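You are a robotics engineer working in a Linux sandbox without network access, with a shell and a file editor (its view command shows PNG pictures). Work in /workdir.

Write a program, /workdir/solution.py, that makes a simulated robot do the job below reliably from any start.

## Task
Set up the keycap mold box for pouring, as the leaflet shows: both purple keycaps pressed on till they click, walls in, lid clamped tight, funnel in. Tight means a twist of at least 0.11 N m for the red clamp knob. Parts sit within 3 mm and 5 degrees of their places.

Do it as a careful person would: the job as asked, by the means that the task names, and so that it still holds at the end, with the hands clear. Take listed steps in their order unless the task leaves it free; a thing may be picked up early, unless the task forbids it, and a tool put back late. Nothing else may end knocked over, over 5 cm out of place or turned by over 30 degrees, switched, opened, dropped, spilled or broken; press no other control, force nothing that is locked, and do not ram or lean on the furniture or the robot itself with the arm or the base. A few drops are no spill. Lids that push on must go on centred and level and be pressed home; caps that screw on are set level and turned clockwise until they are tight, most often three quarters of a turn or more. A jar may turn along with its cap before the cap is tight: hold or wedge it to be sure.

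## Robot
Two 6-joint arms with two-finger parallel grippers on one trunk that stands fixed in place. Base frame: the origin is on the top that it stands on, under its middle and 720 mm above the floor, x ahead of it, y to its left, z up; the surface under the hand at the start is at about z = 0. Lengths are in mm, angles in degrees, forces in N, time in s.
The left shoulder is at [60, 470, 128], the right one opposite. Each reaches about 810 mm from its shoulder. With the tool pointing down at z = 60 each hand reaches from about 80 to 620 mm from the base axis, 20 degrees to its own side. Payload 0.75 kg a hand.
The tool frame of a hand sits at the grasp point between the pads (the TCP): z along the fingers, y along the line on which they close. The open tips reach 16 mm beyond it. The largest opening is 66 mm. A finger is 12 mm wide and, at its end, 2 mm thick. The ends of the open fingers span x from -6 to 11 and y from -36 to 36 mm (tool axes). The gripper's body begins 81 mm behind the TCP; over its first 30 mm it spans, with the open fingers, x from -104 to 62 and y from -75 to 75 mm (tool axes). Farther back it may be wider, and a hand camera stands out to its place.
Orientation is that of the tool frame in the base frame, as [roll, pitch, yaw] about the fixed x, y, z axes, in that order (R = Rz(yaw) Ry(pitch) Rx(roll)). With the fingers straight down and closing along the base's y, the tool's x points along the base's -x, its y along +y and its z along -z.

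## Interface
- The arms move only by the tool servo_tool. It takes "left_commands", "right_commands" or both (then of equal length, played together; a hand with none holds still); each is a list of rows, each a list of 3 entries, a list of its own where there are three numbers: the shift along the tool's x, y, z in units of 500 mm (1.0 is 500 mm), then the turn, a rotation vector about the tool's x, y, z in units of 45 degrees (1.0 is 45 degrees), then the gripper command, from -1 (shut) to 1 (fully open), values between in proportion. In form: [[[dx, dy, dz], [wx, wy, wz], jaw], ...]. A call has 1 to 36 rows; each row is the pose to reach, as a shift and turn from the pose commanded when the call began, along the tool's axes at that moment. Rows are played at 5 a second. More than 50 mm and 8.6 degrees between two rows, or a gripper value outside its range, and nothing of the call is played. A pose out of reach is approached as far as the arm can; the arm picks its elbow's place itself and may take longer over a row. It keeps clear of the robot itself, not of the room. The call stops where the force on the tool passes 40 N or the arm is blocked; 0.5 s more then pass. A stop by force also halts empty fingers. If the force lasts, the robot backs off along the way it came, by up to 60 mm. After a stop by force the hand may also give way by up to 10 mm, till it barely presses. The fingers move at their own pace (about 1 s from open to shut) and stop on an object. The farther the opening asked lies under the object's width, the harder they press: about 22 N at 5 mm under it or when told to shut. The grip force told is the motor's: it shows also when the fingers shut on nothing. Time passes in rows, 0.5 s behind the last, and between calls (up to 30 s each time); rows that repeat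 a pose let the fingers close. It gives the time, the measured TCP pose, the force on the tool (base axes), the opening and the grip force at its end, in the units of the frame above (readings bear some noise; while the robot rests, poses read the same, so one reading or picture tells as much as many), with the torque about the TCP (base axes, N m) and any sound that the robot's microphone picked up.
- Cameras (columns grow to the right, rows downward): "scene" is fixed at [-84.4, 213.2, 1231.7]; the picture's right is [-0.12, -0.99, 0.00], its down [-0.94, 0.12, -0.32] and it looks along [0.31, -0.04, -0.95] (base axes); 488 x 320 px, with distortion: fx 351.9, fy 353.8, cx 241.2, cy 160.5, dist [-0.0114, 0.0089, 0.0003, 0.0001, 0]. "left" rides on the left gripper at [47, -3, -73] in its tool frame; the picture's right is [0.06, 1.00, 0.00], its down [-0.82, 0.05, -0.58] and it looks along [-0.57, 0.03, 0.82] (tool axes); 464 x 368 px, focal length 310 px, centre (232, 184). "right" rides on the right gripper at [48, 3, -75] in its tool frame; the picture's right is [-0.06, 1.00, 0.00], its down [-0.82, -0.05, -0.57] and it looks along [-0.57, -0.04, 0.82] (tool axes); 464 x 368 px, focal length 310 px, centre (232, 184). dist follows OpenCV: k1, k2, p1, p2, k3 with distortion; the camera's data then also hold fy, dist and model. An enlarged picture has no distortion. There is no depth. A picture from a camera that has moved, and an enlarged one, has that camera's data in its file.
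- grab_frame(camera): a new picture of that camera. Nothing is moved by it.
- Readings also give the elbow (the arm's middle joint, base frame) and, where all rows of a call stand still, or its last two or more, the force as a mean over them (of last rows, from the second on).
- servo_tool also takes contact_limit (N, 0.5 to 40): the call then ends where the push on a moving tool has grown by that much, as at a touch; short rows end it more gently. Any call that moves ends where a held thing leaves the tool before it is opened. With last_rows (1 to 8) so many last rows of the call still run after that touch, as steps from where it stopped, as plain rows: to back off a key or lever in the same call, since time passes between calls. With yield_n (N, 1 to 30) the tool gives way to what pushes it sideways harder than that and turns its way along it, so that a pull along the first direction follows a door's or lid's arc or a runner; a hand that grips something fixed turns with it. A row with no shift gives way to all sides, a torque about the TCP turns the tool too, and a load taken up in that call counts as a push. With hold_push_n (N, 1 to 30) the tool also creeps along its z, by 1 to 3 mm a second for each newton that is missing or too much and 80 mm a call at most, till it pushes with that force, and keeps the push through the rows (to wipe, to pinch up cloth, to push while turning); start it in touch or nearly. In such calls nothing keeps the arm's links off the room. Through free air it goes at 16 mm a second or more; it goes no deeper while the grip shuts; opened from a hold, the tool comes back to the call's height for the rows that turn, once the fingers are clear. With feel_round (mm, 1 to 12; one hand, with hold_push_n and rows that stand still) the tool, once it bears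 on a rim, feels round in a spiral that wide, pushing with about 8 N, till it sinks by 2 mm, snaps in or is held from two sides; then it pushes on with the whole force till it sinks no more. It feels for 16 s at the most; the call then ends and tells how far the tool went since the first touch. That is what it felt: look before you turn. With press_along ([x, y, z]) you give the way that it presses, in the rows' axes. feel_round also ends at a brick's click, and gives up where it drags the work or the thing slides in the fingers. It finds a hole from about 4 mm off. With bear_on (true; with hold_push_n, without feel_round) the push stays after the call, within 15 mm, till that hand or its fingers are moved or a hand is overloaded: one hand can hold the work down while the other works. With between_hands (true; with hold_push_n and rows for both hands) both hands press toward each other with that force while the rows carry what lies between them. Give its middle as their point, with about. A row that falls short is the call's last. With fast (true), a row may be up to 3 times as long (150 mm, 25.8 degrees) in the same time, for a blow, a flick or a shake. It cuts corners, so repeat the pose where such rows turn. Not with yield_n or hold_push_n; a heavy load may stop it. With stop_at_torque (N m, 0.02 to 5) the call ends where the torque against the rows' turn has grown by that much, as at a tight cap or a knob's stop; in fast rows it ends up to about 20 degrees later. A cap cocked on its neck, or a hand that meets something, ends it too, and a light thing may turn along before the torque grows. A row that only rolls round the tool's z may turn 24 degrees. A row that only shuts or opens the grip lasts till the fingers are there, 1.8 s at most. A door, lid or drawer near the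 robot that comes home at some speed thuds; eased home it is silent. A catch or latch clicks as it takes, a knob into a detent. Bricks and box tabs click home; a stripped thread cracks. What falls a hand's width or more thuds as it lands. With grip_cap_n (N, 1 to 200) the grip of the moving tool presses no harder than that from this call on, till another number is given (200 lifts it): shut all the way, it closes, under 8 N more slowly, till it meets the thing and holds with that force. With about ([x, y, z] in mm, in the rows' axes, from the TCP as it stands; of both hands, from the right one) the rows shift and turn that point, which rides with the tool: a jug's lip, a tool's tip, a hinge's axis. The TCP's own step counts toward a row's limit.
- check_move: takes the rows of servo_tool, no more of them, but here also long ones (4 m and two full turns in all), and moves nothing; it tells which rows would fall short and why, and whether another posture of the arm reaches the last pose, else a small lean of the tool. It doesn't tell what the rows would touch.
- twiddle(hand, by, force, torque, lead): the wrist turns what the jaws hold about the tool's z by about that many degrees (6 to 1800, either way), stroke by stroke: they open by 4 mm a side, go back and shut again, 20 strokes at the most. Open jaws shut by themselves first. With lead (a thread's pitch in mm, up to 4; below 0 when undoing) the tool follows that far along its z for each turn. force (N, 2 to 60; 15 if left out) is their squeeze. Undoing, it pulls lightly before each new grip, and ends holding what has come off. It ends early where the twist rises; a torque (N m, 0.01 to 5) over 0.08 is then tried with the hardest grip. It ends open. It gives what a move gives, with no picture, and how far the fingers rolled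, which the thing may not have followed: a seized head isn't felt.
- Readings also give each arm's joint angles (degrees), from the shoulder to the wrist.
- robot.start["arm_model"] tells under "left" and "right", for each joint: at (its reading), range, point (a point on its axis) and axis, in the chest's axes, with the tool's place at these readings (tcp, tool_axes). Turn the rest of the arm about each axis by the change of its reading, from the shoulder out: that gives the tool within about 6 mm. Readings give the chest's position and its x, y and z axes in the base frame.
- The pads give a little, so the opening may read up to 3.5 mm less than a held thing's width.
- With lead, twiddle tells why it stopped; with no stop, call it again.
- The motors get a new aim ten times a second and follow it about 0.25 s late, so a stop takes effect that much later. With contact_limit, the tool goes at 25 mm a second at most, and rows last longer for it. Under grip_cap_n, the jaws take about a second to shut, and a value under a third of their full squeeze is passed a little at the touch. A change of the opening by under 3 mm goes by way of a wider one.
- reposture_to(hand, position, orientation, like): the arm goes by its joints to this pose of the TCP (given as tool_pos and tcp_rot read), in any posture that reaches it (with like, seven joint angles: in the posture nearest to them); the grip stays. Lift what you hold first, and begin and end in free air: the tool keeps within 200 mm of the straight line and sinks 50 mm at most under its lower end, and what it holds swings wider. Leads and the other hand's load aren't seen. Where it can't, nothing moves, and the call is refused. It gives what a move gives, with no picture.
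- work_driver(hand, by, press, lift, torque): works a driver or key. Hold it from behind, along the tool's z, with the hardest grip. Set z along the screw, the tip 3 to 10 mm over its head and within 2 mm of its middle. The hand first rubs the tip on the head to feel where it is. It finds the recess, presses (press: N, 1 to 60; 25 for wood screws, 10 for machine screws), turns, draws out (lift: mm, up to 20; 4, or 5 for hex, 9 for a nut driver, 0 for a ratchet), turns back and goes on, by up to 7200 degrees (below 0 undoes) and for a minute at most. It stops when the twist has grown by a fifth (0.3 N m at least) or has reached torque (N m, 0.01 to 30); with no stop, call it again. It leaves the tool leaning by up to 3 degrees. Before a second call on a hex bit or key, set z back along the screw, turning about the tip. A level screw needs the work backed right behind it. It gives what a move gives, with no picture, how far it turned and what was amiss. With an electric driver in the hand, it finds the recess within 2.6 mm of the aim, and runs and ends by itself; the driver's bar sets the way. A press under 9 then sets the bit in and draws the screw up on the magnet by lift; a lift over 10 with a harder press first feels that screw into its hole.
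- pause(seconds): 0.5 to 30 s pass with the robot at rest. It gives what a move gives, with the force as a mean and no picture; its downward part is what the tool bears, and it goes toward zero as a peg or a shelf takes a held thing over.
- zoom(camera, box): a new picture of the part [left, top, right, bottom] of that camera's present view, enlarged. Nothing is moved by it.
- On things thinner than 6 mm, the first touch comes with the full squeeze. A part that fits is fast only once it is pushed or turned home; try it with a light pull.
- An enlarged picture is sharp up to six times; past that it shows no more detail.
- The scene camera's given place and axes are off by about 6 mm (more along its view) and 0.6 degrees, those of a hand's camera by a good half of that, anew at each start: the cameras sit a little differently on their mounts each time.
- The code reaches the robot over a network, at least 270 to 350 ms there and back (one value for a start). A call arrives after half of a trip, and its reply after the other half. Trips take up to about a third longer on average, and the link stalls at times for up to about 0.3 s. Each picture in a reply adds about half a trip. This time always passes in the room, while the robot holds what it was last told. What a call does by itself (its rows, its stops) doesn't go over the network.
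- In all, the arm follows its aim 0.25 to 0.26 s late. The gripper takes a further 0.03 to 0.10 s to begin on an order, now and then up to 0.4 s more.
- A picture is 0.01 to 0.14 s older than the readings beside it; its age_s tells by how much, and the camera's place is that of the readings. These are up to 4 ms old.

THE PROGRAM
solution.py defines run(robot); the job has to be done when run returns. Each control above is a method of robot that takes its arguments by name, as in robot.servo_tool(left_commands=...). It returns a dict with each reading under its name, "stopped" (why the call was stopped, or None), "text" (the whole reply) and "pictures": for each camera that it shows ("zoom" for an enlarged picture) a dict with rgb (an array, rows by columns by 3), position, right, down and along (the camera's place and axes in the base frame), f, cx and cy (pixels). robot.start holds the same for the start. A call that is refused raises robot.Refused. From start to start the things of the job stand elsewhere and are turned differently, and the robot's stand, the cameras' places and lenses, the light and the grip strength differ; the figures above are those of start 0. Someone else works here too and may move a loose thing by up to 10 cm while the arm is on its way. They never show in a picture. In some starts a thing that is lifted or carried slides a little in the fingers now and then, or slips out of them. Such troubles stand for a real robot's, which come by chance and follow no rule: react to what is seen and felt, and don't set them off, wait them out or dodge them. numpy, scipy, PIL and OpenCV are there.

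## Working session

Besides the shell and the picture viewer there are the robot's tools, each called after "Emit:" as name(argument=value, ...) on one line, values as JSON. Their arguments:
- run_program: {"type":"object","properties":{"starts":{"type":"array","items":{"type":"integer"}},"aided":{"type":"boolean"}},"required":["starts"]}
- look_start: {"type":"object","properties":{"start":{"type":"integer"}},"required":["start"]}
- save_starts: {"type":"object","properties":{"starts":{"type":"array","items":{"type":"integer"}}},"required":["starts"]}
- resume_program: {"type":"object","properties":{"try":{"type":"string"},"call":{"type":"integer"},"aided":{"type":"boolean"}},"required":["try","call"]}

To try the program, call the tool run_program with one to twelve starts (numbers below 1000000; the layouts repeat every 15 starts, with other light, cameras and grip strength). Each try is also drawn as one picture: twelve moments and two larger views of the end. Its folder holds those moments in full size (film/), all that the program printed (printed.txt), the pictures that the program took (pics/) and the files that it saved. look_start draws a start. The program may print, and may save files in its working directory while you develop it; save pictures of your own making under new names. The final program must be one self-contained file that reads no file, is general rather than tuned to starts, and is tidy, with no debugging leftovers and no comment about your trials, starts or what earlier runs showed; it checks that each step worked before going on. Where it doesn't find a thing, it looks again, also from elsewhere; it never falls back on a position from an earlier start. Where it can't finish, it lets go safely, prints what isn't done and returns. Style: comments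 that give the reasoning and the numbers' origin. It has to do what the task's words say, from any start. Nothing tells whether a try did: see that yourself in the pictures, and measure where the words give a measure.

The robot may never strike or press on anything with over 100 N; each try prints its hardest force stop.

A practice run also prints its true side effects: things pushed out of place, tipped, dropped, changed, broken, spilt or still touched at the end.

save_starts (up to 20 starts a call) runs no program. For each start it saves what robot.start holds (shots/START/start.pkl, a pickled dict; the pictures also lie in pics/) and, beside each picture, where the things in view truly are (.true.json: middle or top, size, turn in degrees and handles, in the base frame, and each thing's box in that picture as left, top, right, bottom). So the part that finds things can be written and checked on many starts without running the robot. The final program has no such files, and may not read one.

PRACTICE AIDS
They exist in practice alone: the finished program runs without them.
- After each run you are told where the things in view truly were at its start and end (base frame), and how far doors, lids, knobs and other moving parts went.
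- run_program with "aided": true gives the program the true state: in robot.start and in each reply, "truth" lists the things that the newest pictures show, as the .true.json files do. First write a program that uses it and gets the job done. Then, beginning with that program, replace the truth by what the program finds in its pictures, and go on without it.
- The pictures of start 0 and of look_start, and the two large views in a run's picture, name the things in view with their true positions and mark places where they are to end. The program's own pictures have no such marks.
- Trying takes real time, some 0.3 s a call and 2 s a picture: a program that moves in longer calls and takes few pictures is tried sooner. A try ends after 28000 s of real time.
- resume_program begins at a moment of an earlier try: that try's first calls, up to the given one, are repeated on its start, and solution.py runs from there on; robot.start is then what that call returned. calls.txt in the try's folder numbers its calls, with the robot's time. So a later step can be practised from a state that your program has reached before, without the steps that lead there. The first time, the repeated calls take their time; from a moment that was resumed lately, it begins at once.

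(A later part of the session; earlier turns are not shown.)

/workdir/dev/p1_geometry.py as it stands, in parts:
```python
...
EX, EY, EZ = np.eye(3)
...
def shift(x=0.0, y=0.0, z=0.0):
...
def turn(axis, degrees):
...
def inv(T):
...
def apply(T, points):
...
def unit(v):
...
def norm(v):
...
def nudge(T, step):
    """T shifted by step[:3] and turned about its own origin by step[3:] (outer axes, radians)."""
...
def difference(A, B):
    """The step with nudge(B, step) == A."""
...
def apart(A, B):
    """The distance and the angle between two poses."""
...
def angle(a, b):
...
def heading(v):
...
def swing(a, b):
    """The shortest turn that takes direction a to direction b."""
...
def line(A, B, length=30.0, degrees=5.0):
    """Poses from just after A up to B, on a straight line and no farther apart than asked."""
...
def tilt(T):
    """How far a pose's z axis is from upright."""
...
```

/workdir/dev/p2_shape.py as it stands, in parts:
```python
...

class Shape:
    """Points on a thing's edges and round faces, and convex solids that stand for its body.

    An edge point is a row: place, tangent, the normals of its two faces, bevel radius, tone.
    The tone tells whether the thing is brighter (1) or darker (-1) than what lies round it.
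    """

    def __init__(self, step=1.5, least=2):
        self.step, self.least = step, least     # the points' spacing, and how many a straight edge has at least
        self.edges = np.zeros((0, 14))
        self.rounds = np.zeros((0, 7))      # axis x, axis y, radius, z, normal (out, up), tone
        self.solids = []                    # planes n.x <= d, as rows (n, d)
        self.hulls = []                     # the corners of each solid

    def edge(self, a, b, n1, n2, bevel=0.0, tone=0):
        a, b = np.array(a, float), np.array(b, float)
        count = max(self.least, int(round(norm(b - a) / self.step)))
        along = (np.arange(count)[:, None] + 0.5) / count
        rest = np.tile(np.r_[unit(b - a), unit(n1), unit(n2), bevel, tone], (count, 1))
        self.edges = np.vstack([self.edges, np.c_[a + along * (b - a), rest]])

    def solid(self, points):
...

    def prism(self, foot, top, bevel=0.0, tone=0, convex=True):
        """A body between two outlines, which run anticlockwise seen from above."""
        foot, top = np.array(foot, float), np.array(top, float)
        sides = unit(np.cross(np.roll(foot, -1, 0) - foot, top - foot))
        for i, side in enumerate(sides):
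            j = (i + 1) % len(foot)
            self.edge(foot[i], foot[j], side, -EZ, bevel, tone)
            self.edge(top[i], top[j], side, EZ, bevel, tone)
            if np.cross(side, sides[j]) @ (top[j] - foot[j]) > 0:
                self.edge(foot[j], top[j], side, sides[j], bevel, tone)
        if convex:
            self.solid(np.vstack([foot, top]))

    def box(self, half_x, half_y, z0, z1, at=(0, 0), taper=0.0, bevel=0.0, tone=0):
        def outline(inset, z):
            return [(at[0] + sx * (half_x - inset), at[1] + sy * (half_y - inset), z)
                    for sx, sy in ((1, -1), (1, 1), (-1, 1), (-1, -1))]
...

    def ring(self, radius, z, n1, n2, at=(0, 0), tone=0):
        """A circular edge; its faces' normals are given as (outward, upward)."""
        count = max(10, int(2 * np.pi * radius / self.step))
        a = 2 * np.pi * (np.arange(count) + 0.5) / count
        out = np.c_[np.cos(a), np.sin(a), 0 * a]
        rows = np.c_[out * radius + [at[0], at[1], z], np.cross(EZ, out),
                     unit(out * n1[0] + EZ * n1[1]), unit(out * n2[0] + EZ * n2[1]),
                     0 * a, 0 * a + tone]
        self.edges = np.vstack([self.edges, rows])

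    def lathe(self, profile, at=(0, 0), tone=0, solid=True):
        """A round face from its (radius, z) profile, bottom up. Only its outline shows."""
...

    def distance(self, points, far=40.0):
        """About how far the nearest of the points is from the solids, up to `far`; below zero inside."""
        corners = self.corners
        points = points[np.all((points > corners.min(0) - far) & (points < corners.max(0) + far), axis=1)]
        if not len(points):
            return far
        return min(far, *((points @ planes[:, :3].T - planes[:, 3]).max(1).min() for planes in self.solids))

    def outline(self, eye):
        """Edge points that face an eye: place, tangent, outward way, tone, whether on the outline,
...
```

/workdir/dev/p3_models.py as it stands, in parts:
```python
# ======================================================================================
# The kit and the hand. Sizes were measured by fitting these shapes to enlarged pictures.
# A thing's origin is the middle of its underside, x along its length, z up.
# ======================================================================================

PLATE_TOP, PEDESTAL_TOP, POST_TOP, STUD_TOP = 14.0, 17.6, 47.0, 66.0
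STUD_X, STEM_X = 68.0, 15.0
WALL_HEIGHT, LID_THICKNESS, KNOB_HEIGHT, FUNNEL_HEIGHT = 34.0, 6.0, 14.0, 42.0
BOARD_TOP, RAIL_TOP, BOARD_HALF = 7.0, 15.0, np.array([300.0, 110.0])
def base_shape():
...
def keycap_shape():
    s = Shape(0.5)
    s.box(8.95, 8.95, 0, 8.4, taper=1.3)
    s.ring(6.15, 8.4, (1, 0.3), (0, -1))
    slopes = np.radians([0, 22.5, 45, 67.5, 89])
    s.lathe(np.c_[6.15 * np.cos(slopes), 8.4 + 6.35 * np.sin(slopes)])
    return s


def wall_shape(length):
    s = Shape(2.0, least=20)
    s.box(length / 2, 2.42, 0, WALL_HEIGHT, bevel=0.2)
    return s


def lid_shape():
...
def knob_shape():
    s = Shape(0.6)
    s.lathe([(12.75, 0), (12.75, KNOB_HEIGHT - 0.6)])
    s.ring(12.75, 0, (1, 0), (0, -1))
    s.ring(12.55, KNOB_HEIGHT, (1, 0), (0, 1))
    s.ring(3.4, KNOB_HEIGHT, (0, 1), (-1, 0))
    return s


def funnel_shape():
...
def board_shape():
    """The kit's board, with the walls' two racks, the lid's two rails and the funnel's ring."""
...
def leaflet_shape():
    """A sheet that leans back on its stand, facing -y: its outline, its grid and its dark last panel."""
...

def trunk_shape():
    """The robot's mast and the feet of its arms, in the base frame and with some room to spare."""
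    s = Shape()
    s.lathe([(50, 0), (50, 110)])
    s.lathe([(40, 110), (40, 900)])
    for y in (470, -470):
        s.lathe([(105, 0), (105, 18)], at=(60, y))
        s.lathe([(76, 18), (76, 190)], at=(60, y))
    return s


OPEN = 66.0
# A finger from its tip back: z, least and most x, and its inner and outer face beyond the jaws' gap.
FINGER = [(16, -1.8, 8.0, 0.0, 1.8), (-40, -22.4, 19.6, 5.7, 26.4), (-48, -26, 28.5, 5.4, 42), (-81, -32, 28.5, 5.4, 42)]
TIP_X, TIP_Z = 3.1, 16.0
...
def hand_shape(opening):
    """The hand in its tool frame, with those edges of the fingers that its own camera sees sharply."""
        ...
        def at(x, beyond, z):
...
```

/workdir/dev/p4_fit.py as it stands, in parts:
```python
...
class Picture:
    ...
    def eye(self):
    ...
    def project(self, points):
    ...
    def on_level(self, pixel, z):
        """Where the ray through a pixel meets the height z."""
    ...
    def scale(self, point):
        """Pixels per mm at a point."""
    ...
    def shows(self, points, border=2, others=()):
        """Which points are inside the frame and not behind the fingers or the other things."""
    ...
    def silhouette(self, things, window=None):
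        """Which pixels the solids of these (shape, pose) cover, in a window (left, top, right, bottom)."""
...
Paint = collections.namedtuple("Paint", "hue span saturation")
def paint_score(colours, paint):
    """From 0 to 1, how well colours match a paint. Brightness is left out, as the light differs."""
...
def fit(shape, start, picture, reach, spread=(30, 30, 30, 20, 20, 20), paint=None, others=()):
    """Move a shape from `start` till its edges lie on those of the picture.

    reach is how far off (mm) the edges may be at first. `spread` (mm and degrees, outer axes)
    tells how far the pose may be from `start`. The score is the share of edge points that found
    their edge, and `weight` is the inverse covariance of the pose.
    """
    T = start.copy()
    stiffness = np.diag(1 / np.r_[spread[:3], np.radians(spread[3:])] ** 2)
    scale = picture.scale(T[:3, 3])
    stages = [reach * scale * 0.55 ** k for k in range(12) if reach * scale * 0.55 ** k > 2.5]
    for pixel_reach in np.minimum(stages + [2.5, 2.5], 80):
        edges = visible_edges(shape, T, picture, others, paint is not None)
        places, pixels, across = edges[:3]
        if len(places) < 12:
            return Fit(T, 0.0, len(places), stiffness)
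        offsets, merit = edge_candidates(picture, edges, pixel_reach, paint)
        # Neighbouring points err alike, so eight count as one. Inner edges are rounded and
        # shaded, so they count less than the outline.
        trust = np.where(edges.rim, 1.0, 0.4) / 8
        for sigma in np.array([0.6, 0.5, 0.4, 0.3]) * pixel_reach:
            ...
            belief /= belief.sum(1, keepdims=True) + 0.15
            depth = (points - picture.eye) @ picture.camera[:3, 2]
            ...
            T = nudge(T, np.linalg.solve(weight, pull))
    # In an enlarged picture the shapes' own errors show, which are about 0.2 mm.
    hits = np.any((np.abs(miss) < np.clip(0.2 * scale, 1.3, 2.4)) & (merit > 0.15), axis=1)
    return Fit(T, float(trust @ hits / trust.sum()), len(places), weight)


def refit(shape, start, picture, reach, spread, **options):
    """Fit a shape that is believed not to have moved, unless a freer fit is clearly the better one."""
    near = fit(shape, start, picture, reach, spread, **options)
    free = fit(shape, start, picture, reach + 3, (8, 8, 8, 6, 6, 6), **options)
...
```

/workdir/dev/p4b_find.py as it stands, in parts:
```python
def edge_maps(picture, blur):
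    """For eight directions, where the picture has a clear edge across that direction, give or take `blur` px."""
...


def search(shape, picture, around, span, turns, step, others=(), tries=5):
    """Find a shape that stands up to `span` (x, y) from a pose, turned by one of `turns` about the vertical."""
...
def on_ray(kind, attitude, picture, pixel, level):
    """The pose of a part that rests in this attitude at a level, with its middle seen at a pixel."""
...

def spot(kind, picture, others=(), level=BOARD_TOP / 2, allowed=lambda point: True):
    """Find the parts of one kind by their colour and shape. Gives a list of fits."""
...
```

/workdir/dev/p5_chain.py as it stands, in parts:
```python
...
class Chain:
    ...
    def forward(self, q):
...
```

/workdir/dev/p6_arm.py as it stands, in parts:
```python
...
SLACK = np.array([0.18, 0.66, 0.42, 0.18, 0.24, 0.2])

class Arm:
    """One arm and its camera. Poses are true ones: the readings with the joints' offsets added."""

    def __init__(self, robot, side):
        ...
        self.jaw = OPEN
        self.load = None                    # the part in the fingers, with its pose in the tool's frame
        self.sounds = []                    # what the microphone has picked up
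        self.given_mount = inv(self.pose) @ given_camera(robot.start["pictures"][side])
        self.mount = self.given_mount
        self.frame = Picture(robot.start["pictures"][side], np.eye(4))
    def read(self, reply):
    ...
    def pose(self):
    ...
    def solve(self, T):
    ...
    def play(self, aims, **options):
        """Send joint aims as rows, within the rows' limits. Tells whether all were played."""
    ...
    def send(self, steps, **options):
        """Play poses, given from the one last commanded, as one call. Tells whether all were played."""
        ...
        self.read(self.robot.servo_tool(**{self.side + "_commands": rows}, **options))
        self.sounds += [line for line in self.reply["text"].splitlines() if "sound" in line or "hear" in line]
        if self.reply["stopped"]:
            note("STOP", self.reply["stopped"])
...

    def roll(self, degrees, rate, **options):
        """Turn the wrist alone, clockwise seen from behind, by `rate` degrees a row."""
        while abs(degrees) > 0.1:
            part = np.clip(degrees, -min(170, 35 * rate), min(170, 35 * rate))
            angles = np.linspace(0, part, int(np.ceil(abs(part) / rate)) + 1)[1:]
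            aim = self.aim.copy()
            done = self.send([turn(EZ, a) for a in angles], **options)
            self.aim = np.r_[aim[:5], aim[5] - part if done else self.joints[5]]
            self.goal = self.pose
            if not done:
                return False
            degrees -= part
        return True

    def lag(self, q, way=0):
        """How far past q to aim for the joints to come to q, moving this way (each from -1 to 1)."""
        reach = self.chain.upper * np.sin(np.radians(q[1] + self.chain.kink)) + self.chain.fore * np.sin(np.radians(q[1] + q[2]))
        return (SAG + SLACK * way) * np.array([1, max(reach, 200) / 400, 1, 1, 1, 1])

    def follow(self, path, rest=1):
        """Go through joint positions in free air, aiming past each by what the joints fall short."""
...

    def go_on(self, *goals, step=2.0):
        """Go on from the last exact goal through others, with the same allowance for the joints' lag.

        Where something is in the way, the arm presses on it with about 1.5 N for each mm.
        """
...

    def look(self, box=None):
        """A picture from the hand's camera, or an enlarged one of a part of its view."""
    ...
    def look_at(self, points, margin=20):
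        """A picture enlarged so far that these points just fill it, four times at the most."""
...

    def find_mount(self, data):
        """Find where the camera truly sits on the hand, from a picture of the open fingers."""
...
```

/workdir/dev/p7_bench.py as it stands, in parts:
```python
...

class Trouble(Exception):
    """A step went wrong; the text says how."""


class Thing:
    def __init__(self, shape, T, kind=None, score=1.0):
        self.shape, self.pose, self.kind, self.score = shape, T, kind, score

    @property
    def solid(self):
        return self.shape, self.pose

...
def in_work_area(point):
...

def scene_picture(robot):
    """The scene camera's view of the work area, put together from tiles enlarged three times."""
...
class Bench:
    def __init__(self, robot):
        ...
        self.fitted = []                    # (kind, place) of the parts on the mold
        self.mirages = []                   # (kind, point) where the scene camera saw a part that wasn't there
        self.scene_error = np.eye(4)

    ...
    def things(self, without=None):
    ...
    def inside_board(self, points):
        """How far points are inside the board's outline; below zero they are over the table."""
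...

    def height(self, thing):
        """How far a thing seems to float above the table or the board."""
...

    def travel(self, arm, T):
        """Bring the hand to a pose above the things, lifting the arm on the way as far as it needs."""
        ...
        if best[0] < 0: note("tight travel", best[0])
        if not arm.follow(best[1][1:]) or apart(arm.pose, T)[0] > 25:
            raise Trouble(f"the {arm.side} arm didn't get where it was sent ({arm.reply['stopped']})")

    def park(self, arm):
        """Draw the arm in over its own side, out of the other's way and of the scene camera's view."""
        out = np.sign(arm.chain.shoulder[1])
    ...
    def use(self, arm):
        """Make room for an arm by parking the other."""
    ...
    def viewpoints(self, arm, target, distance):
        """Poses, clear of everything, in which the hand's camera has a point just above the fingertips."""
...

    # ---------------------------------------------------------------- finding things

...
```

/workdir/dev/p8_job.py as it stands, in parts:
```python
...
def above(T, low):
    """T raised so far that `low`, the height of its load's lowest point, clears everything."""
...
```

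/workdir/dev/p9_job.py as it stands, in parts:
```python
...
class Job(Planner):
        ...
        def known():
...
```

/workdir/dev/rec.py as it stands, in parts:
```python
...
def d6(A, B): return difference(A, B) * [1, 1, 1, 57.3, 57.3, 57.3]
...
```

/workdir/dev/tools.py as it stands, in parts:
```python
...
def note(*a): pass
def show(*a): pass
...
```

```bash
cd /workdir/dev && python3 - <<'P'
import re
def sub(f,a,b):
    s=open(f).read(); assert s.count(a)==1,(f,a,s.count(a)); open(f,'w').write(s.replace(a,b))
def between(f,a,b,new):
    s=open(f).read(); i=s.index(a); j=s.index(b,i) if b else len(s); open(f,'w').write(s[:i]+new+s[j:])
f='p2_shape.py'
sub(f,'''class Shape:
''','''def rectangle(half_x, half_y, z, at=(0, 0)):
    return [(at[0] + sx * half_x, at[1] + sy * half_y, z) for sx, sy in ((1, -1), (1, 1), (-1, 1), (-1, -1))]


class Shape:
''')
sub(f,'''    def __init__(self, step=1.5, least=2):
        self.step, self.least = step, least     # the points' spacing, and how many a straight edge has at least
''','''    def __init__(self, step=1.5, least=2, rough=0.2):
        self.step, self.least = step, least     # the points' spacing, and how many a short edge should have
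        self.rough = rough                  # how far the real thing's edges may be from these
''')
sub(f,'count = max(self.least, int(round(norm(b - a) / self.step)))','count = max(2, min(self.least, int(4 * norm(b - a))), int(round(norm(b - a) / self.step)))')
between(f,'    def prism(','    def ring(','''    def prism(self, *outlines, bevel=0.0, tone=0, convex=True):
        """A body through outlines, from its foot up. They run anticlockwise seen from above."""
        rings = np.array(outlines, float)
        sides = unit(np.cross(np.roll(rings[:-1], -1, 1) - rings[:-1], np.diff(rings, axis=0)))
        faces = np.concatenate([0 * rings[:1] - EZ, sides, 0 * rings[:1] + EZ])
        for level, i in np.ndindex(rings.shape[:2]):
            j = (i + 1) % rings.shape[1]
            self.edge(rings[level, i], rings[level, j], faces[level, i], faces[level + 1, i], bevel, tone)
            if level and np.cross(faces[level, i], faces[level, j])[2] > 0:     # an outer corner
                self.edge(rings[level - 1, j], rings[level, j], faces[level, i], faces[level, j], bevel, tone)
        if convex:
            self.solid(rings.reshape(-1, 3))

    def box(self, half_x, half_y, z0, z1, at=(0, 0), bevel=0.0, tone=0):
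        self.prism(*(rectangle(half_x - bevel, half_y - bevel, z, at) for z in (z0 + bevel, z1 - bevel)),
                   bevel=bevel, tone=tone)

''')
between(f,'    def distance(','    def outline(','''    def gaps(self, points):
        """About how far each point is from the solids; below zero inside."""
        return np.min([(points @ planes[:, :3].T - planes[:, 3]).max(1) for planes in self.solids], axis=0)

    def distance(self, points, far=40.0):
        """About how far the nearest of the points is from the solids, up to `far`."""
        corners = self.corners
        points = points[np.all((points > corners.min(0) - far) & (points < corners.max(0) + far), axis=1)]
        return min(far, self.gaps(points).min()) if len(points) else far

''')
f='p3_models.py'
sub(f,'s.box(8.95, 8.95, 0, 8.4, taper=1.3)','s.prism(rectangle(8.95, 8.95, 0), rectangle(7.65, 7.65, 8.4))')
sub(f,'    s.box(length / 2, 2.42, 0, WALL_HEIGHT, bevel=0.2)\n','''    s.prism(rectangle(length / 2, 2.5, 0), rectangle(length / 2, 2.5, WALL_HEIGHT - 1.2),
            rectangle(length / 2 - 1.2, 1.3, WALL_HEIGHT))
''')
sub(f,'    s = Shape(0.6)\n','    s = Shape(0.6, rough=0.5)       # its side is fluted\n')
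between(f,'def trunk_shape','OPEN = 66.0','''def trunk_shape():
    """The robot's mast, which leans back, and the feet of its arms, in the base frame."""
    s = Shape()
    s.lathe([(55, 0), (55, 60)])
    s.lathe([(38, 60), (38, 110)])
    s.solid(np.array([apply(turn(EZ, a), (26, 0, 0)) + end
                      for a in range(0, 360, 45) for end in ((0, 0, 90), (-170, 0, 560))]))
    for y in (470, -470):
        s.lathe([(104, 0), (104, 19)], at=(60, y))
        s.lathe([(76, 19), (76, 190)], at=(60, y))
    return s


''')
f='p4_fit.py'
sub(f,'''    stages = [reach * scale * 0.55 ** k for k in range(12) if reach * scale * 0.55 ** k > 2.5]
    for pixel_reach in np.minimum(stages + [2.5, 2.5], 80):
''','''    # An edge is found to about a pixel, but in an enlarged picture the shape's own errors show.
    tolerance = np.clip(shape.rough * scale, 1.3, 12 * shape.rough)
    last = max(2.5, tolerance)
    stages = [reach * scale * 0.55 ** k for k in range(12) if reach * scale * 0.55 ** k > last]
    for pixel_reach in np.minimum(stages + [last, last], 80):
''')
sub(f,'''    # In an enlarged picture the shapes' own errors show, which are about 0.2 mm.
    hits = np.any((np.abs(miss) < np.clip(0.2 * scale, 1.3, 2.4)) & (merit > 0.15), axis=1)
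''','''    hits = np.any((np.abs(miss) < tolerance) & (merit > 0.15), axis=1)
''')
between(f,'\n\ndef refit(',None,'')
P
cat > p4a_kinds.py <<'P'
# ======================================================================================
# The kinds of parts: how each looks, may lie and may be held, and where it goes
# ======================================================================================

Rest = collections.namedtuple("Rest", "attitude period")            # a way to lie; it repeats every `period` of yaw
Grasp = collections.namedtuple("Grasp", "pose width cost direct")   # the tool's pose in the part's frame


def grasps(point, width, bites, leans, closing=EY, approach=-EZ, direct=True):
    """Grasps whose fingertips end a bite beyond a point. A lean below zero lowers the camera's side.

    Only direct ones are fit for putting the part in; the others serve to set a fallen part upright.
    """
    found = []
    for lean, bite in itertools.product(leans, bites):
        along = apply(turn(closing, lean), approach)
        tool = pose(np.c_[np.cross(closing, along), closing, along], point) @ shift(-TIP_X, 0, bite - TIP_Z)
        found.append(Grasp(tool, width, ((abs(lean) / 15) ** 1.5 if direct else 3) + 0.6 * (bites[0] - bite), direct))
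    return found


class Kind:
    """`twins` are the turns that leave a part the same. `entry` is how far above its place it first
    meets what it goes into, and `seat` how far above its place pressing alone brings it."""

    def __init__(self, name, shape, paint, twins, rests, holds, places, entry, seat=0.0):
        self.name, self.shape, self.paint, self.grasps = name, shape, paint, holds
        self.places, self.entry, self.seat = places, entry, seat
        self.rests = [Rest(*rest) for rest in rests]
        self.twins = [turn(EZ, 360 * k / twins) for k in range(twins)]
        self.round = twins > 4
        corners = shape.corners
        self.middle = (corners.min(0) + corners.max(0)) / 2
        self.radius = np.linalg.norm(corners - self.middle, axis=1).max()

    def attitudes(self, rest, step):
        return [turn(EZ, yaw) @ rest.attitude for yaw in range(0, rest.period, step)]

    def levelled(self, T):
        """The resting attitude that is nearest to a pose."""
        if self.round:
            attitudes = [turn(EZ, heading(T[:3, 2]) + 90) @ rest.attitude for rest in self.rests]
            return min(attitudes, key=lambda attitude: angle(attitude[:3, 2], T[:3, 2]))
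        ups = [T[:3, :3] @ (rest.attitude @ twin)[2, :3] for rest in self.rests for twin in self.twins]
        return swing(max(ups, key=lambda up: up[2]), EZ) @ pose(T[:3, :3])

    def resting(self, attitude, point):
        """The pose of a part that rests at the height of a point, with its middle over it."""
        lowest = apply(attitude, self.shape.corners)[:, 2].min() - self.shape.corners[:, 2].min()
        return shift(*(point - np.r_[apply(attitude, self.middle)[:2], lowest])) @ attitude


UPRIGHT = np.eye(4)
LEANS = (-36, -24, -12, 0, 12, 24, 36)
STEEP = (-84, -66, -48, 48, 66, 84)
LID_LEVEL = PLATE_TOP + WALL_HEIGHT
LID_TOP = LID_LEVEL + LID_THICKNESS
SLOT_DEPTH = POST_TOP - PLATE_TOP


def wall_grasps(length, off_middle):
    return grasps((-off_middle, 0, 25), 5, (3, 1), LEANS)


# The angles of the rests are those at which two points of the shape touch the table.
KEYCAP = Kind("keycap", keycap_shape(), Paint(272, 18, 0.22), 4,
              [(UPRIGHT, 90), (turn(EX, 98.8), 360), (turn(EX, 126.5), 360)],
              grasps((0, 0, 5), 17.5, (2.5, 1, -0.5), LEANS) + grasps((0, 0, 5), 17.5, (2.5, 0), STEEP, direct=False),
              [shift(x, 0, 19) for x in (STEM_X, -STEM_X)], 4)
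# The long wall is held 8 mm off its middle, so that the hand's camera sees both its ends.
LONG_WALL = Kind("long wall", wall_shape(81), Paint(163, 16, 0.22), 2, [(UPRIGHT, 180), (turn(EX, 90), 360)],
                 wall_grasps(81, 8), [shift(0, y, PLATE_TOP) for y in (24, -24)], SLOT_DEPTH)
SHORT_WALL = Kind("short wall", wall_shape(41), Paint(22, 5.5, 0.58), 2, [(UPRIGHT, 180), (turn(EX, 90), 360)],
                  wall_grasps(41, 0), [shift(x, 0, PLATE_TOP) @ turn(EZ, 90) for x in (44, -44)], SLOT_DEPTH)
LID = Kind("lid", lid_shape(), None, 2, [(UPRIGHT, 180)],
           grasps((0, 0, 3), 56.4, (2, 0.5, -1), LEANS),
           [shift(z=LID_LEVEL)], STUD_TOP - LID_LEVEL)
# A knob slips half way over its stud before its thread catches.
KNOB = Kind("knob", knob_shape(), Paint(2, 7, 0.38), 24, [(UPRIGHT, 1), (turn(EX, 90), 180)],
            grasps((0, 0, 7), 25.5, (3, 1), LEANS) + grasps((0, 0, 7), 25.5, (3,), STEEP, direct=False),
            [shift(x, 0, LID_TOP) for x in (STUD_X, -STUD_X)], STUD_TOP - LID_TOP, seat=6.0)
FUNNEL = Kind("funnel", funnel_shape(), Paint(44, 7, 0.52), 24, [(UPRIGHT, 1), (turn(EX, 63), 360)],
              grasps((0, 0, 36.5), 42, (4,), (-48, *LEANS, 48)) + grasps((0, 0, 36.5), 42, (4,), STEEP, direct=False),
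              [shift(z=LID_TOP - 11)], 11)
KINDS = [KEYCAP, LONG_WALL, SHORT_WALL, LID, KNOB, FUNNEL]      # in the leaflet's order
P
python3 - <<'P'
def sub(f,a,b):
    s=open(f).read(); assert s.count(a)==1,(f,a,s.count(a)); open(f,'w').write(s.replace(a,b))
def between(f,a,b,new):
    s=open(f).read(); i=s.index(a); j=s.index(b,i) if b else len(s); open(f,'w').write(s[:i]+new+s[j:])
f='/workdir/dev/p4b_find.py'
sub(f,'def edge_maps(picture, blur):','''# ======================================================================================
# Finding things whose place isn't known
# ======================================================================================


def edge_maps(picture, blur):''')
between(f,'def spot(',None,'''def spot(kind, picture, level_at, others=(), ignored=()):
    """Find the parts of one kind by their colour and shape. Gives a list of fits.

    level_at tells how high a part seen at a pixel lies. What the `ignored` things cover is left out.
    """
    free = ~picture.silhouette(picture.blockers)
    masked = cv2.dilate(picture.silhouette(ignored).astype(np.uint8), np.ones((7, 7))) > 0
    mask = ((paint_score(picture.smooth, kind.paint) > 0.5) & free & ~masked).astype(np.uint8)
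    mask = cv2.morphologyEx(mask, cv2.MORPH_OPEN, np.ones((2, 2)))
    count, labels, boxes, centres = cv2.connectedComponentsWithStats(mask)
    found = []
    for label in range(1, count):
        left, top, width, height, area = boxes[label]
        size = kind.radius * picture.scale(picture.on_level(centres[label], 15))
        # A blob far too large is something else of that colour, one far too small a speck or a glint.
        if not (0.1 * size ** 2 < area < 6 * size ** 2 and 0.6 * size < max(width, height) < 3.5 * size):
            continue
        level = level_at(centres[label])
        window = np.clip([left - size, top - size, left + width + size, top + height + size],
                         0, np.tile(picture.size, 2)).astype(int)
        crop = np.s_[window[1]:window[3], window[0]:window[2]]
        blob = (labels[crop] == label).astype(np.uint8)
        blob = cv2.morphologyEx(blob, cv2.MORPH_CLOSE, np.ones((1 + int(size / 2),) * 2)) > 0

        def overlap(T):
            """How well a pose covers the blob. Most parts stand upright, so other poses count less."""
            covered = picture.silhouette([(kind.shape, T)], window) & free[crop]
            return (covered & blob).sum() / (covered | blob).sum() * (1.0 if tilt(T) < 35 else 0.88)

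        starts = []
        for rest in kind.rests:
            poses = [on_ray(kind, attitude, picture, centres[label], level) for attitude in kind.attitudes(rest, 15)]
            starts += sorted(((overlap(T), T) for T in poses), key=lambda start: -start[0])[:3]
        best = max(share for share, _ in starts)
        fits = [fit(kind.shape, T, picture, 0.15 * kind.radius + 1.5, (10, 10, 4, 8, 8, 15), kind.paint, others)
                for share, T in starts if share > 0.7 * best > 0.25]
        fits = [one._replace(score=one.score * overlap(one.pose)) for one in fits]
        if fits:
            found.append(max(fits, key=lambda one: one.score))
    return found
''')
f='/workdir/dev/p6_arm.py'
sub(f,'class Arm:\n','''class Trouble(Exception):
    """A step went wrong; the text says how."""


class Arm:
''')
sub(f,'''        self.load = None                    # the part in the fingers, with its pose in the tool's frame
        self.sounds = []                    # what the microphone has picked up
''','''        self.load = None                    # the part in the fingers, with its pose in the tool's frame
        self.grasp = None                   # the grasp in which it was taken
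        self.clicked = False                # whether the microphone has picked up a click
''')
sub(f,'''        self.sounds += [line for line in self.reply["text"].splitlines() if "sound" in line or "hear" in line]
''','''        self.clicked |= any(word in str(self.reply.get("heard")) for word in ("snap", "click"))
        if self.reply.get("heard"): note("HEARD", self.reply["heard"])
''')
between(f,'    def roll(','    def lag(','''    def roll(self, degrees, rate, **options):
        """Turn the wrist alone, clockwise seen from behind, by `rate` degrees a row. Tells whether it got through."""
        while abs(degrees) > 0.1:
            part = np.clip(degrees, -min(170, 35 * rate), min(170, 35 * rate))
            angles = np.linspace(0, part, int(np.ceil(abs(part) / rate)) + 1)[1:]
            if not self.send([turn(EZ, a) for a in angles], **options):
                return False
            self.aim, self.goal = self.aim - np.r_[np.zeros(5), part], self.pose
            degrees -= part
        return True

    @property
    def twist(self):
        """The torque (N m) against a clockwise roll, with the wrist's own friction."""
        return -float(self.pose[:3, 2] @ self.reply[self.side + "_torque"])

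''')
between(f,'    def follow(','    def go_on(','''    def play_freely(self, aims):
        if not self.play(aims):
            raise Trouble(f"the {self.side} arm was stopped on its way ({self.reply['stopped']})")

    def follow(self, path):
        """Go through joint positions in free air, aiming past each by what the joints fall short."""
        ways = np.clip(np.diff([self.joints] + list(path), axis=0) / 0.2, -1, 1)
        aims = [q + self.lag(q, way) for q, way in zip(path, ways)]
        self.play_freely(aims + aims[-1:])
        # The robot doesn't tell its aim, but in free air that lies within the slack of the reading.
        self.aim = np.clip(self.aim, *(self.joints + self.lag(self.joints, way) for way in (-1, 1)))
        self.goal = self.pose

    def move(self, T, step=30.0):
        """Go straight to a pose in free air, `step` mm a row."""
        self.follow([self.solve(P) for P in line(self.pose, T, step)])

    def approach(self, T, back):
        """Come to a pose exactly, from `back` (a vector) before it.

        Friction makes small reversals unpredictable, so every joint comes from one side, in ever
        shorter steps, and each step is corrected by what the one before fell short.
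        """
        goal = self.solve(T)
        lead = self.solve(shift(*back) @ T) - goal
        side = np.where(np.abs(lead) > SLACK, np.sign(lead), np.where(self.joints > goal, 1, -1))
        lead = side * np.maximum(np.abs(lead), 3 * SLACK)
        self.move(self.chain.forward(goal + lead + self.offsets))
        bias = self.lag(goal, -side)
        for share in (0.55, 0.27, 0.1, 0.0):
            self.play_freely([goal + share * lead + bias] * 2)
            bias = bias + 0.8 * (goal + share * lead - self.joints)
        self.goal = T

''')
between(f,'        Where something is in the way','    def look(','''        Gives how far the tool stays above the last. On what is in its way it presses with about
        1.4 N for each mm of that; in free air it stays within 1.3 mm.
        """
        bias = self.aim - self.solve(self.goal)
        aims = [self.solve(P) + bias for A, B in zip((self.goal,) + goals, goals) for P in line(A, B, step)]
        self.goal = goals[-1]
        self.play_freely(aims + aims[-1:])
        return self.pose[2, 3] - self.goal[2, 3]

    def set_jaw(self, width):
        """Open or shut the fingers, and give them the second that this takes."""
        self.jaw = width
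        self.play_freely([self.aim] * 5)

''')
P
```

```text
(no output)
```

```bash
cd /workdir/dev && python3 - <<'P'
def sub(f,a,b):
    s=open(f).read(); assert s.count(a)==1,(f,a,s.count(a)); open(f,'w').write(s.replace(a,b))
def between(f,a,b,new):
    s=open(f).read(); i=s.index(a); j=s.index(b,i) if b else len(s); open(f,'w').write(s[:i]+new+s[j:])
f='p7_bench.py'
between(f,'class Trouble','    @property\n    def solid','''class Thing:
    """Something on the bench or in the fingers. Its anchor is its pose when that was best known."""

    def __init__(self, shape, T, kind=None, score=1.0):
        self.shape, self.pose, self.anchor, self.kind, self.score = shape, T, T, kind, score

''')
sub(f,'''def scene_picture(robot):''','''def far_apart(features, first, count):
    """The indices of up to `count` rows that differ as much as they can, beginning with a given one."""
    chosen = [int(first)]
    while len(chosen) < min(count, len(features)):
        chosen.append(int(np.argmax(np.linalg.norm(features[:, None] - features[chosen], axis=2).min(1))))
    return chosen


def scene_picture(robot):''')
sub(f,'''        self.mirages = []                   # (kind, point) where the scene camera saw a part that wasn't there
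''','''        self.mirages = []                   # the parts that the scene camera showed and a hand's did not
''')
between(f,'    def height(','    def travel(','''    def ground(self, point):
        """The height of what lies under a point: the table, the board or the mold."""
        heights = np.arange(0, 75, 0.5)
        column = np.c_[np.tile(point[:2], (len(heights), 1)), heights]
        inside = [thing.shape.gaps(apply(inv(thing.pose), column)) < 0.2 for thing in (self.board, self.mold)]
        return (heights * np.any(inside, axis=0)).max()

    def height(self, thing):
        """How far a thing seems to float above the table or the board."""
        corners = thing.corners
        points = np.vstack([a + (corners - a) * share for a in corners[:8] for share in np.linspace(0.1, 1, 10)])
        return (points[:, 2] - BOARD_TOP * (self.inside_board(points) > 0)).min() - thing.shape.corners[:, 2].min()

''')
between(f,'        if not arm.follow(best[1][1:])','    def park(','''        arm.follow(best[1][1:])
        if apart(arm.pose, T)[0] > 25:
            raise Trouble(f"the {arm.side} arm didn't get where it was sent")

''')
between(f,'    # ---------------------------------------------------------------- finding things',None,'''    # ---------------------------------------------------------------- looking

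    def overview(self):
        """The scene camera's picture, with both arms out of the way."""
        for arm in self.arms:
            self.park(arm)
        picture = scene_picture(self.robot)
        picture.camera = self.scene_error @ picture.camera
        return picture

    def views(self, point, count, distance=215):
        """Pictures of a point from up to `count` sides, the steepest first, by the arm that gets round it best."""
        arm, poses = max(((arm, self.viewpoints(arm, point, distance)) for arm in self.arms),
                         key=lambda choice: len(choice[1]))
        eyes = np.array([(T @ arm.mount)[:3, 3] for T in poses])
        for index in far_apart(eyes, eyes[:, 2].argmax(), count) if poses else ():
            self.use(arm)
            arm.jaw = OPEN if arm.load is None else 0
            self.travel(arm, poses[index])
            yield arm.look()

    def survey(self):
        """Find what the scene camera shows. Its place is only roughly known, so all is 20 mm off at worst."""
        def seek(shape, *where):
            found = search(shape, picture, *where)
            return Thing(shape, found.pose, score=found.score)

        picture = self.overview()
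        facing = turn(EZ, -90)      # the leaflet and the board stand so that the robot can read them
        self.leaflet = seek(leaflet_shape(), shift(520, 450, 0) @ facing, (130, 230), range(-24, 25, 3), 8)
        self.board = seek(board_shape(), shift(290, 100, 0) @ facing, (130, 230), range(-18, 19, 2), 8)
        self.board.pose = shift(*self.board.pose[:2, 3]) @ turn(EZ, heading(self.board.pose[:3, 0]))
        self.mold = seek(base_shape(), shift(240, 80, 5), (220, 280), range(0, 180, 6), 6)
        self.loose = []
        for kind in KINDS:
            self.notice(kind, picture)
        note("survey", [round(t.score, 2) for t in self.things()[1:4]], [(t.kind.name, round(t.score, 2), round(tilt(t.pose))) for t in self.loose])
        show(picture, [t.solid for t in self.things()[1:]], "scene")

    def notice(self, kind, picture):
        """Enter the loose parts of one kind that a picture shows, and return them."""
        def level_at(pixel):
            for level in self.mold.pose[2, 3] + np.array([LID_TOP, LID_LEVEL, PLATE_TOP]):
                if abs(self.ground(picture.on_level(pixel, level + 5)) - level) < 4.5:
                    return level
            return BOARD_TOP / 2

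        close = bool(picture.blockers)      # whether it is a hand's picture
        if kind is LID:     # it is as white as the table, so only its edges tell
            around = shift(*picture.on_level(picture.size / 2, 12)) if close else shift(280, 60, 12)
            fits = [search(kind.shape, picture, around, (130, 130) if close else (220, 360), range(0, 180, 5), 6)]
            least = 0.55 if close else 0.45
        else:
            # The leaflet has pictures of the parts, and parts that are in their places are not loose.
            ignored = [(kind.shape, self.mold.pose @ place) for other, place in self.fitted if other is kind]
            fits = spot(kind, picture, level_at, [self.mold.solid], ignored + [self.leaflet.solid])
            least = 0.25 if close else 0.12
        seen = [Thing(kind.shape, found.pose, kind, found.score) for found in fits if found.score > least]
        seen = [new for new in seen if in_work_area(new.middle)
                and (close or all(old.kind is not kind or norm(old.middle - new.middle) > 20 for old in self.mirages))]
        self.loose = [old for old in self.loose if old.kind is not kind
                      or all(norm(old.middle - new.middle) > 28 for new in seen)] + seen
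        return seen

    def settle(self, thing, picture, reach):
        """Refine a loose part's pose. A picture tells depth and tilt poorly, so resting on something is preferred."""
        def refined(start, spread):
            return fit(kind.shape, start, picture, reach, spread, kind.paint, [self.mold.solid])

        kind = thing.kind
        free = refined(thing.pose, (6, 6, 6, 12, 12, 12))
        middle = apply(free.pose, kind.middle)
        pixel, choices = picture.project(middle), [(free.score - 0.1, free)]
        note("  free", round(free.score, 2), free.count, d6(free.pose, thing.pose), "tilt", tilt(free.pose), "z", free.pose[2, 3])
        for level in {self.ground(middle + offset) for offset in itertools.product((-8, 0, 8), (-8, 0, 8), [0])} | {
                self.ground(apply(free.pose, (x, 0, 0))) for x in (-42, 42) if kind is LID}:
            found = refined(on_ray(kind, kind.levelled(free.pose), picture, pixel, level), (6, 6, 0.4, 0.2, 0.2, 8))
            choices.append((found.score, found))
            note("  level", level, round(found.score, 2), d6(found.pose, thing.pose), "z", found.pose[2, 3])
        gap = self.height(Thing(kind.shape, free.pose))
        if abs(gap) < 9:        # it may lean on the board's edge
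            start = shift(*(picture.on_level(pixel, middle[2] - gap) - middle)) @ free.pose
            found = refined(start, (6, 6, 0.4, 6, 6, 8))
            choices.append((found.score - 0.07, found))
            note("  leaning", round(found.score, 2), d6(found.pose, thing.pose), "tilt", tilt(found.pose))
        best = max(choices, key=lambda choice: choice[0])[1]
        thing.pose, thing.score = best.pose, best.score

    def locate(self, thing, picture, span, others=()):
        """Fit the mold or the lid anew in a hand's picture, searching up to `span` mm round its place.

        Tells whether it was found.
        """
        # Pushed about, it keeps its height and tilt, which one picture tells poorly.
        level = swing(thing.pose[:3, 2], thing.anchor[:3, 2]) @ thing.pose
        start = pose(level[:3, :3], (*thing.pose[:2, 3], thing.anchor[2, 3]))
        best = kept = fit(thing.shape, start, picture, 4, (4, 4, 1, 0.4, 0.4, 2), others=others)
        free = fit(thing.shape, start, picture, 8, (10, 10, 8, 4, 4, 8), others=others)
        for reach, turns, step in ((30, range(-12, 13, 4), 3), (130, range(-90, 90, 5), 5)):
            if max(kept.score, free.score) < 0.62 and reach <= span:
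                other = search(thing.shape, picture, start, (reach, reach), turns, step, others)
                free = max(free, other, key=lambda found: found.score * found.count ** 0.25)
        doubt = np.degrees(np.sqrt(np.linalg.inv(free.weight).diagonal()[3:].max()))
        if free.score > kept.score + 0.08 and doubt < 0.6:
            best = free
        note("  located", round(kept.score, 2), kept.count, d6(kept.pose, thing.pose), "free", round(free.score, 2), round(doubt, 2), d6(free.pose, thing.pose) if best is free else "")
        show(picture, [(thing.shape, best.pose), *others], f"located {best.score:.2f}")
        if best.score < 0.55:
            return False
        if apart(best.pose, thing.anchor)[0] > 10 and best is free:
            thing.anchor = best.pose
        thing.pose = best.pose
        return True

    def seek_mold(self):
        """Find the mold anew after it has been moved. The smallest turn keeps its two ends apart."""
        found = search(self.mold.shape, self.overview(), self.mold.anchor, (170, 170), range(-90, 90, 6), 6)
        note("mold sought", round(found.score, 2), d6(found.pose, self.mold.pose))
        self.mold.pose = found.pose
        if not any(self.locate(self.mold, picture, 130) for picture in self.views(self.mold.middle, 3)):
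            raise Trouble("the mold is not to be seen")

    # ---------------------------------------------------------------- calibrating

    def calibrate(self, arm, gauges):
        """Find the offsets of an arm's joints from pictures of one thing, taken in very different postures.

        Gives the thing that was used, and the shift that its place got.
        """
        self.use(arm)
        distance, thing, poses = max(((distance, thing, self.viewpoints(arm, thing.middle, distance))
                                      for distance in (215, 290) for thing in gauges),
                                     key=lambda choice: min(len(choice[2]), 24))
        if len(poses) < 4:
            raise Trouble(f"the {arm.side} arm reaches nothing to be calibrated on")
        joints = np.array([arm.solve(T) for T in poses]) * [1, 1, 1, 2, 2, 0.5]
        chosen = far_apart(joints, np.argmin(np.abs(joints[:, 3]) + np.abs(joints[:, 5])), 6)
        views, before, misfit = [], thing.pose, np.inf
        for index in chosen[:1] + sorted(chosen[1:], key=lambda i: joints[i, 5]):
            self.travel(arm, poses[index])
            picture = arm.look_at(thing.corners, 70 if len(views) < 2 else 12)
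            found = fit(thing.shape, thing.pose, picture, 7, (8, 8, 8, 6, 6, 6))
            for reach, turns, step in ((30, range(-12, 13, 4), 3), (130, range(-90, 90, 5), 5)):
                if found.score < 0.62:
                    other = search(thing.shape, picture, thing.pose, (reach, reach), turns, step)
                    found = max(found, other, key=lambda one: one.score)
            found = fit(thing.shape, found.pose, picture, 2)
            note("  view", round(found.score, 2), found.count, d6(found.pose, thing.pose))
            if found.score > 0.55:
                # No picture is trusted to better than 0.3 mm and 0.2 degrees.
                spread = np.linalg.inv(found.weight) + np.diag(np.r_[[0.3] * 3, np.radians([0.2] * 3)] ** 2)
                views.append((arm.joints, inv(arm.pose) @ found.pose, np.linalg.cholesky(np.linalg.inv(spread)).T))
                thing.pose = found.pose
                misfit = self.solve_offsets(arm, thing, views)
        note("calibrated", arm.side, distance, thing is self.mold, len(poses), len(views), misfit, arm.offsets, thing.pose[:3, 3], tilt(thing.pose))
        if len(views) < 4 or misfit > 2:
            arm.offsets = np.zeros(6)
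            raise Trouble(f"the {arm.side} arm's pictures don't agree")
        thing.anchor = thing.pose
        return thing, shift(*(thing.pose - before)[:2, 3])

    def solve_offsets(self, arm, thing, views):
        """The offsets with which all views show the thing at one place, resting where it should."""
        usual = np.array([0.5, 0.6, 0.6, 1.0, 1.0, 3.0])      # degrees, from the task's 2 to 6 at the fingers
        guess = thing.pose
        level = guess[2, 3] - self.height(thing)
        if thing.kind is LID and min(self.ground(apply(guess, (x, 0, 0))) for x in (-42, 42)) > BOARD_TOP:
            level = RAIL_TOP

        def misses(x):
            T = nudge(guess, x[6:])
            parts = [root @ difference(arm.chain.forward(q + x[:6]) @ seen, T) for q, seen, root in views]
            return np.concatenate(parts + [x[:6] / usual, [(T[2, 3] - level) / 0.7]])

        result = least_squares(misses, np.r_[arm.offsets, np.zeros(6)], x_scale=[1] * 9 + [0.01] * 3)
        arm.offsets, thing.pose = result.x[:6], nudge(guess, result.x[6:])
        return float(np.sqrt(np.mean(result.fun ** 2)))

    def get_ready(self):
        """Calibrate the cameras and the arms, and find the things."""
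        left, right = self.arms
        for arm in self.arms:
            # The black fingers don't show against something dark; the arm is then moved to bare table.
            if not arm.find_mount(arm.look()):
                note("mount doubtful", arm.side)
                self.park(arm)
                arm.find_mount(arm.look())
        self.survey()
        gauge, error = self.calibrate(right, [self.mold] + [thing for thing in self.loose if thing.kind is LID])
        # The shift of that one thing tells the scene camera's error for all, unless it has been moved.
        if norm(error[:3, 3]) < 28:
            self.scene_error = error @ self.scene_error
            for thing in self.things(gauge)[1:]:
                thing.pose = error @ thing.pose
        self.calibrate(left, [self.mold])
''')
f='p6_arm.py'
between(f,'    def find_mount(',None,'''    def find_mount(self, picture):
        """Find where the camera truly sits on the hand, from a picture of the open fingers. Tells whether surely."""
        picture.camera, picture.blockers = self.given_mount, []
        starts = [shift(*(self.given_mount[:3, 2] * depth + EY * across))
                  for depth in (-10, 0, 10) for across in (-3, 3)]
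        best = max((fit(hand_shape(OPEN), start, picture, 6, (6, 6, 10, 1, 1, 1)) for start in starts),
                   key=lambda found: found.score)
        self.mount = inv(best.pose) @ self.given_mount
        note("mount", self.side, round(best.score, 2), d6(self.mount, self.given_mount))
        return best.score > 0.8
''')
P
```

```text
(no output)
```

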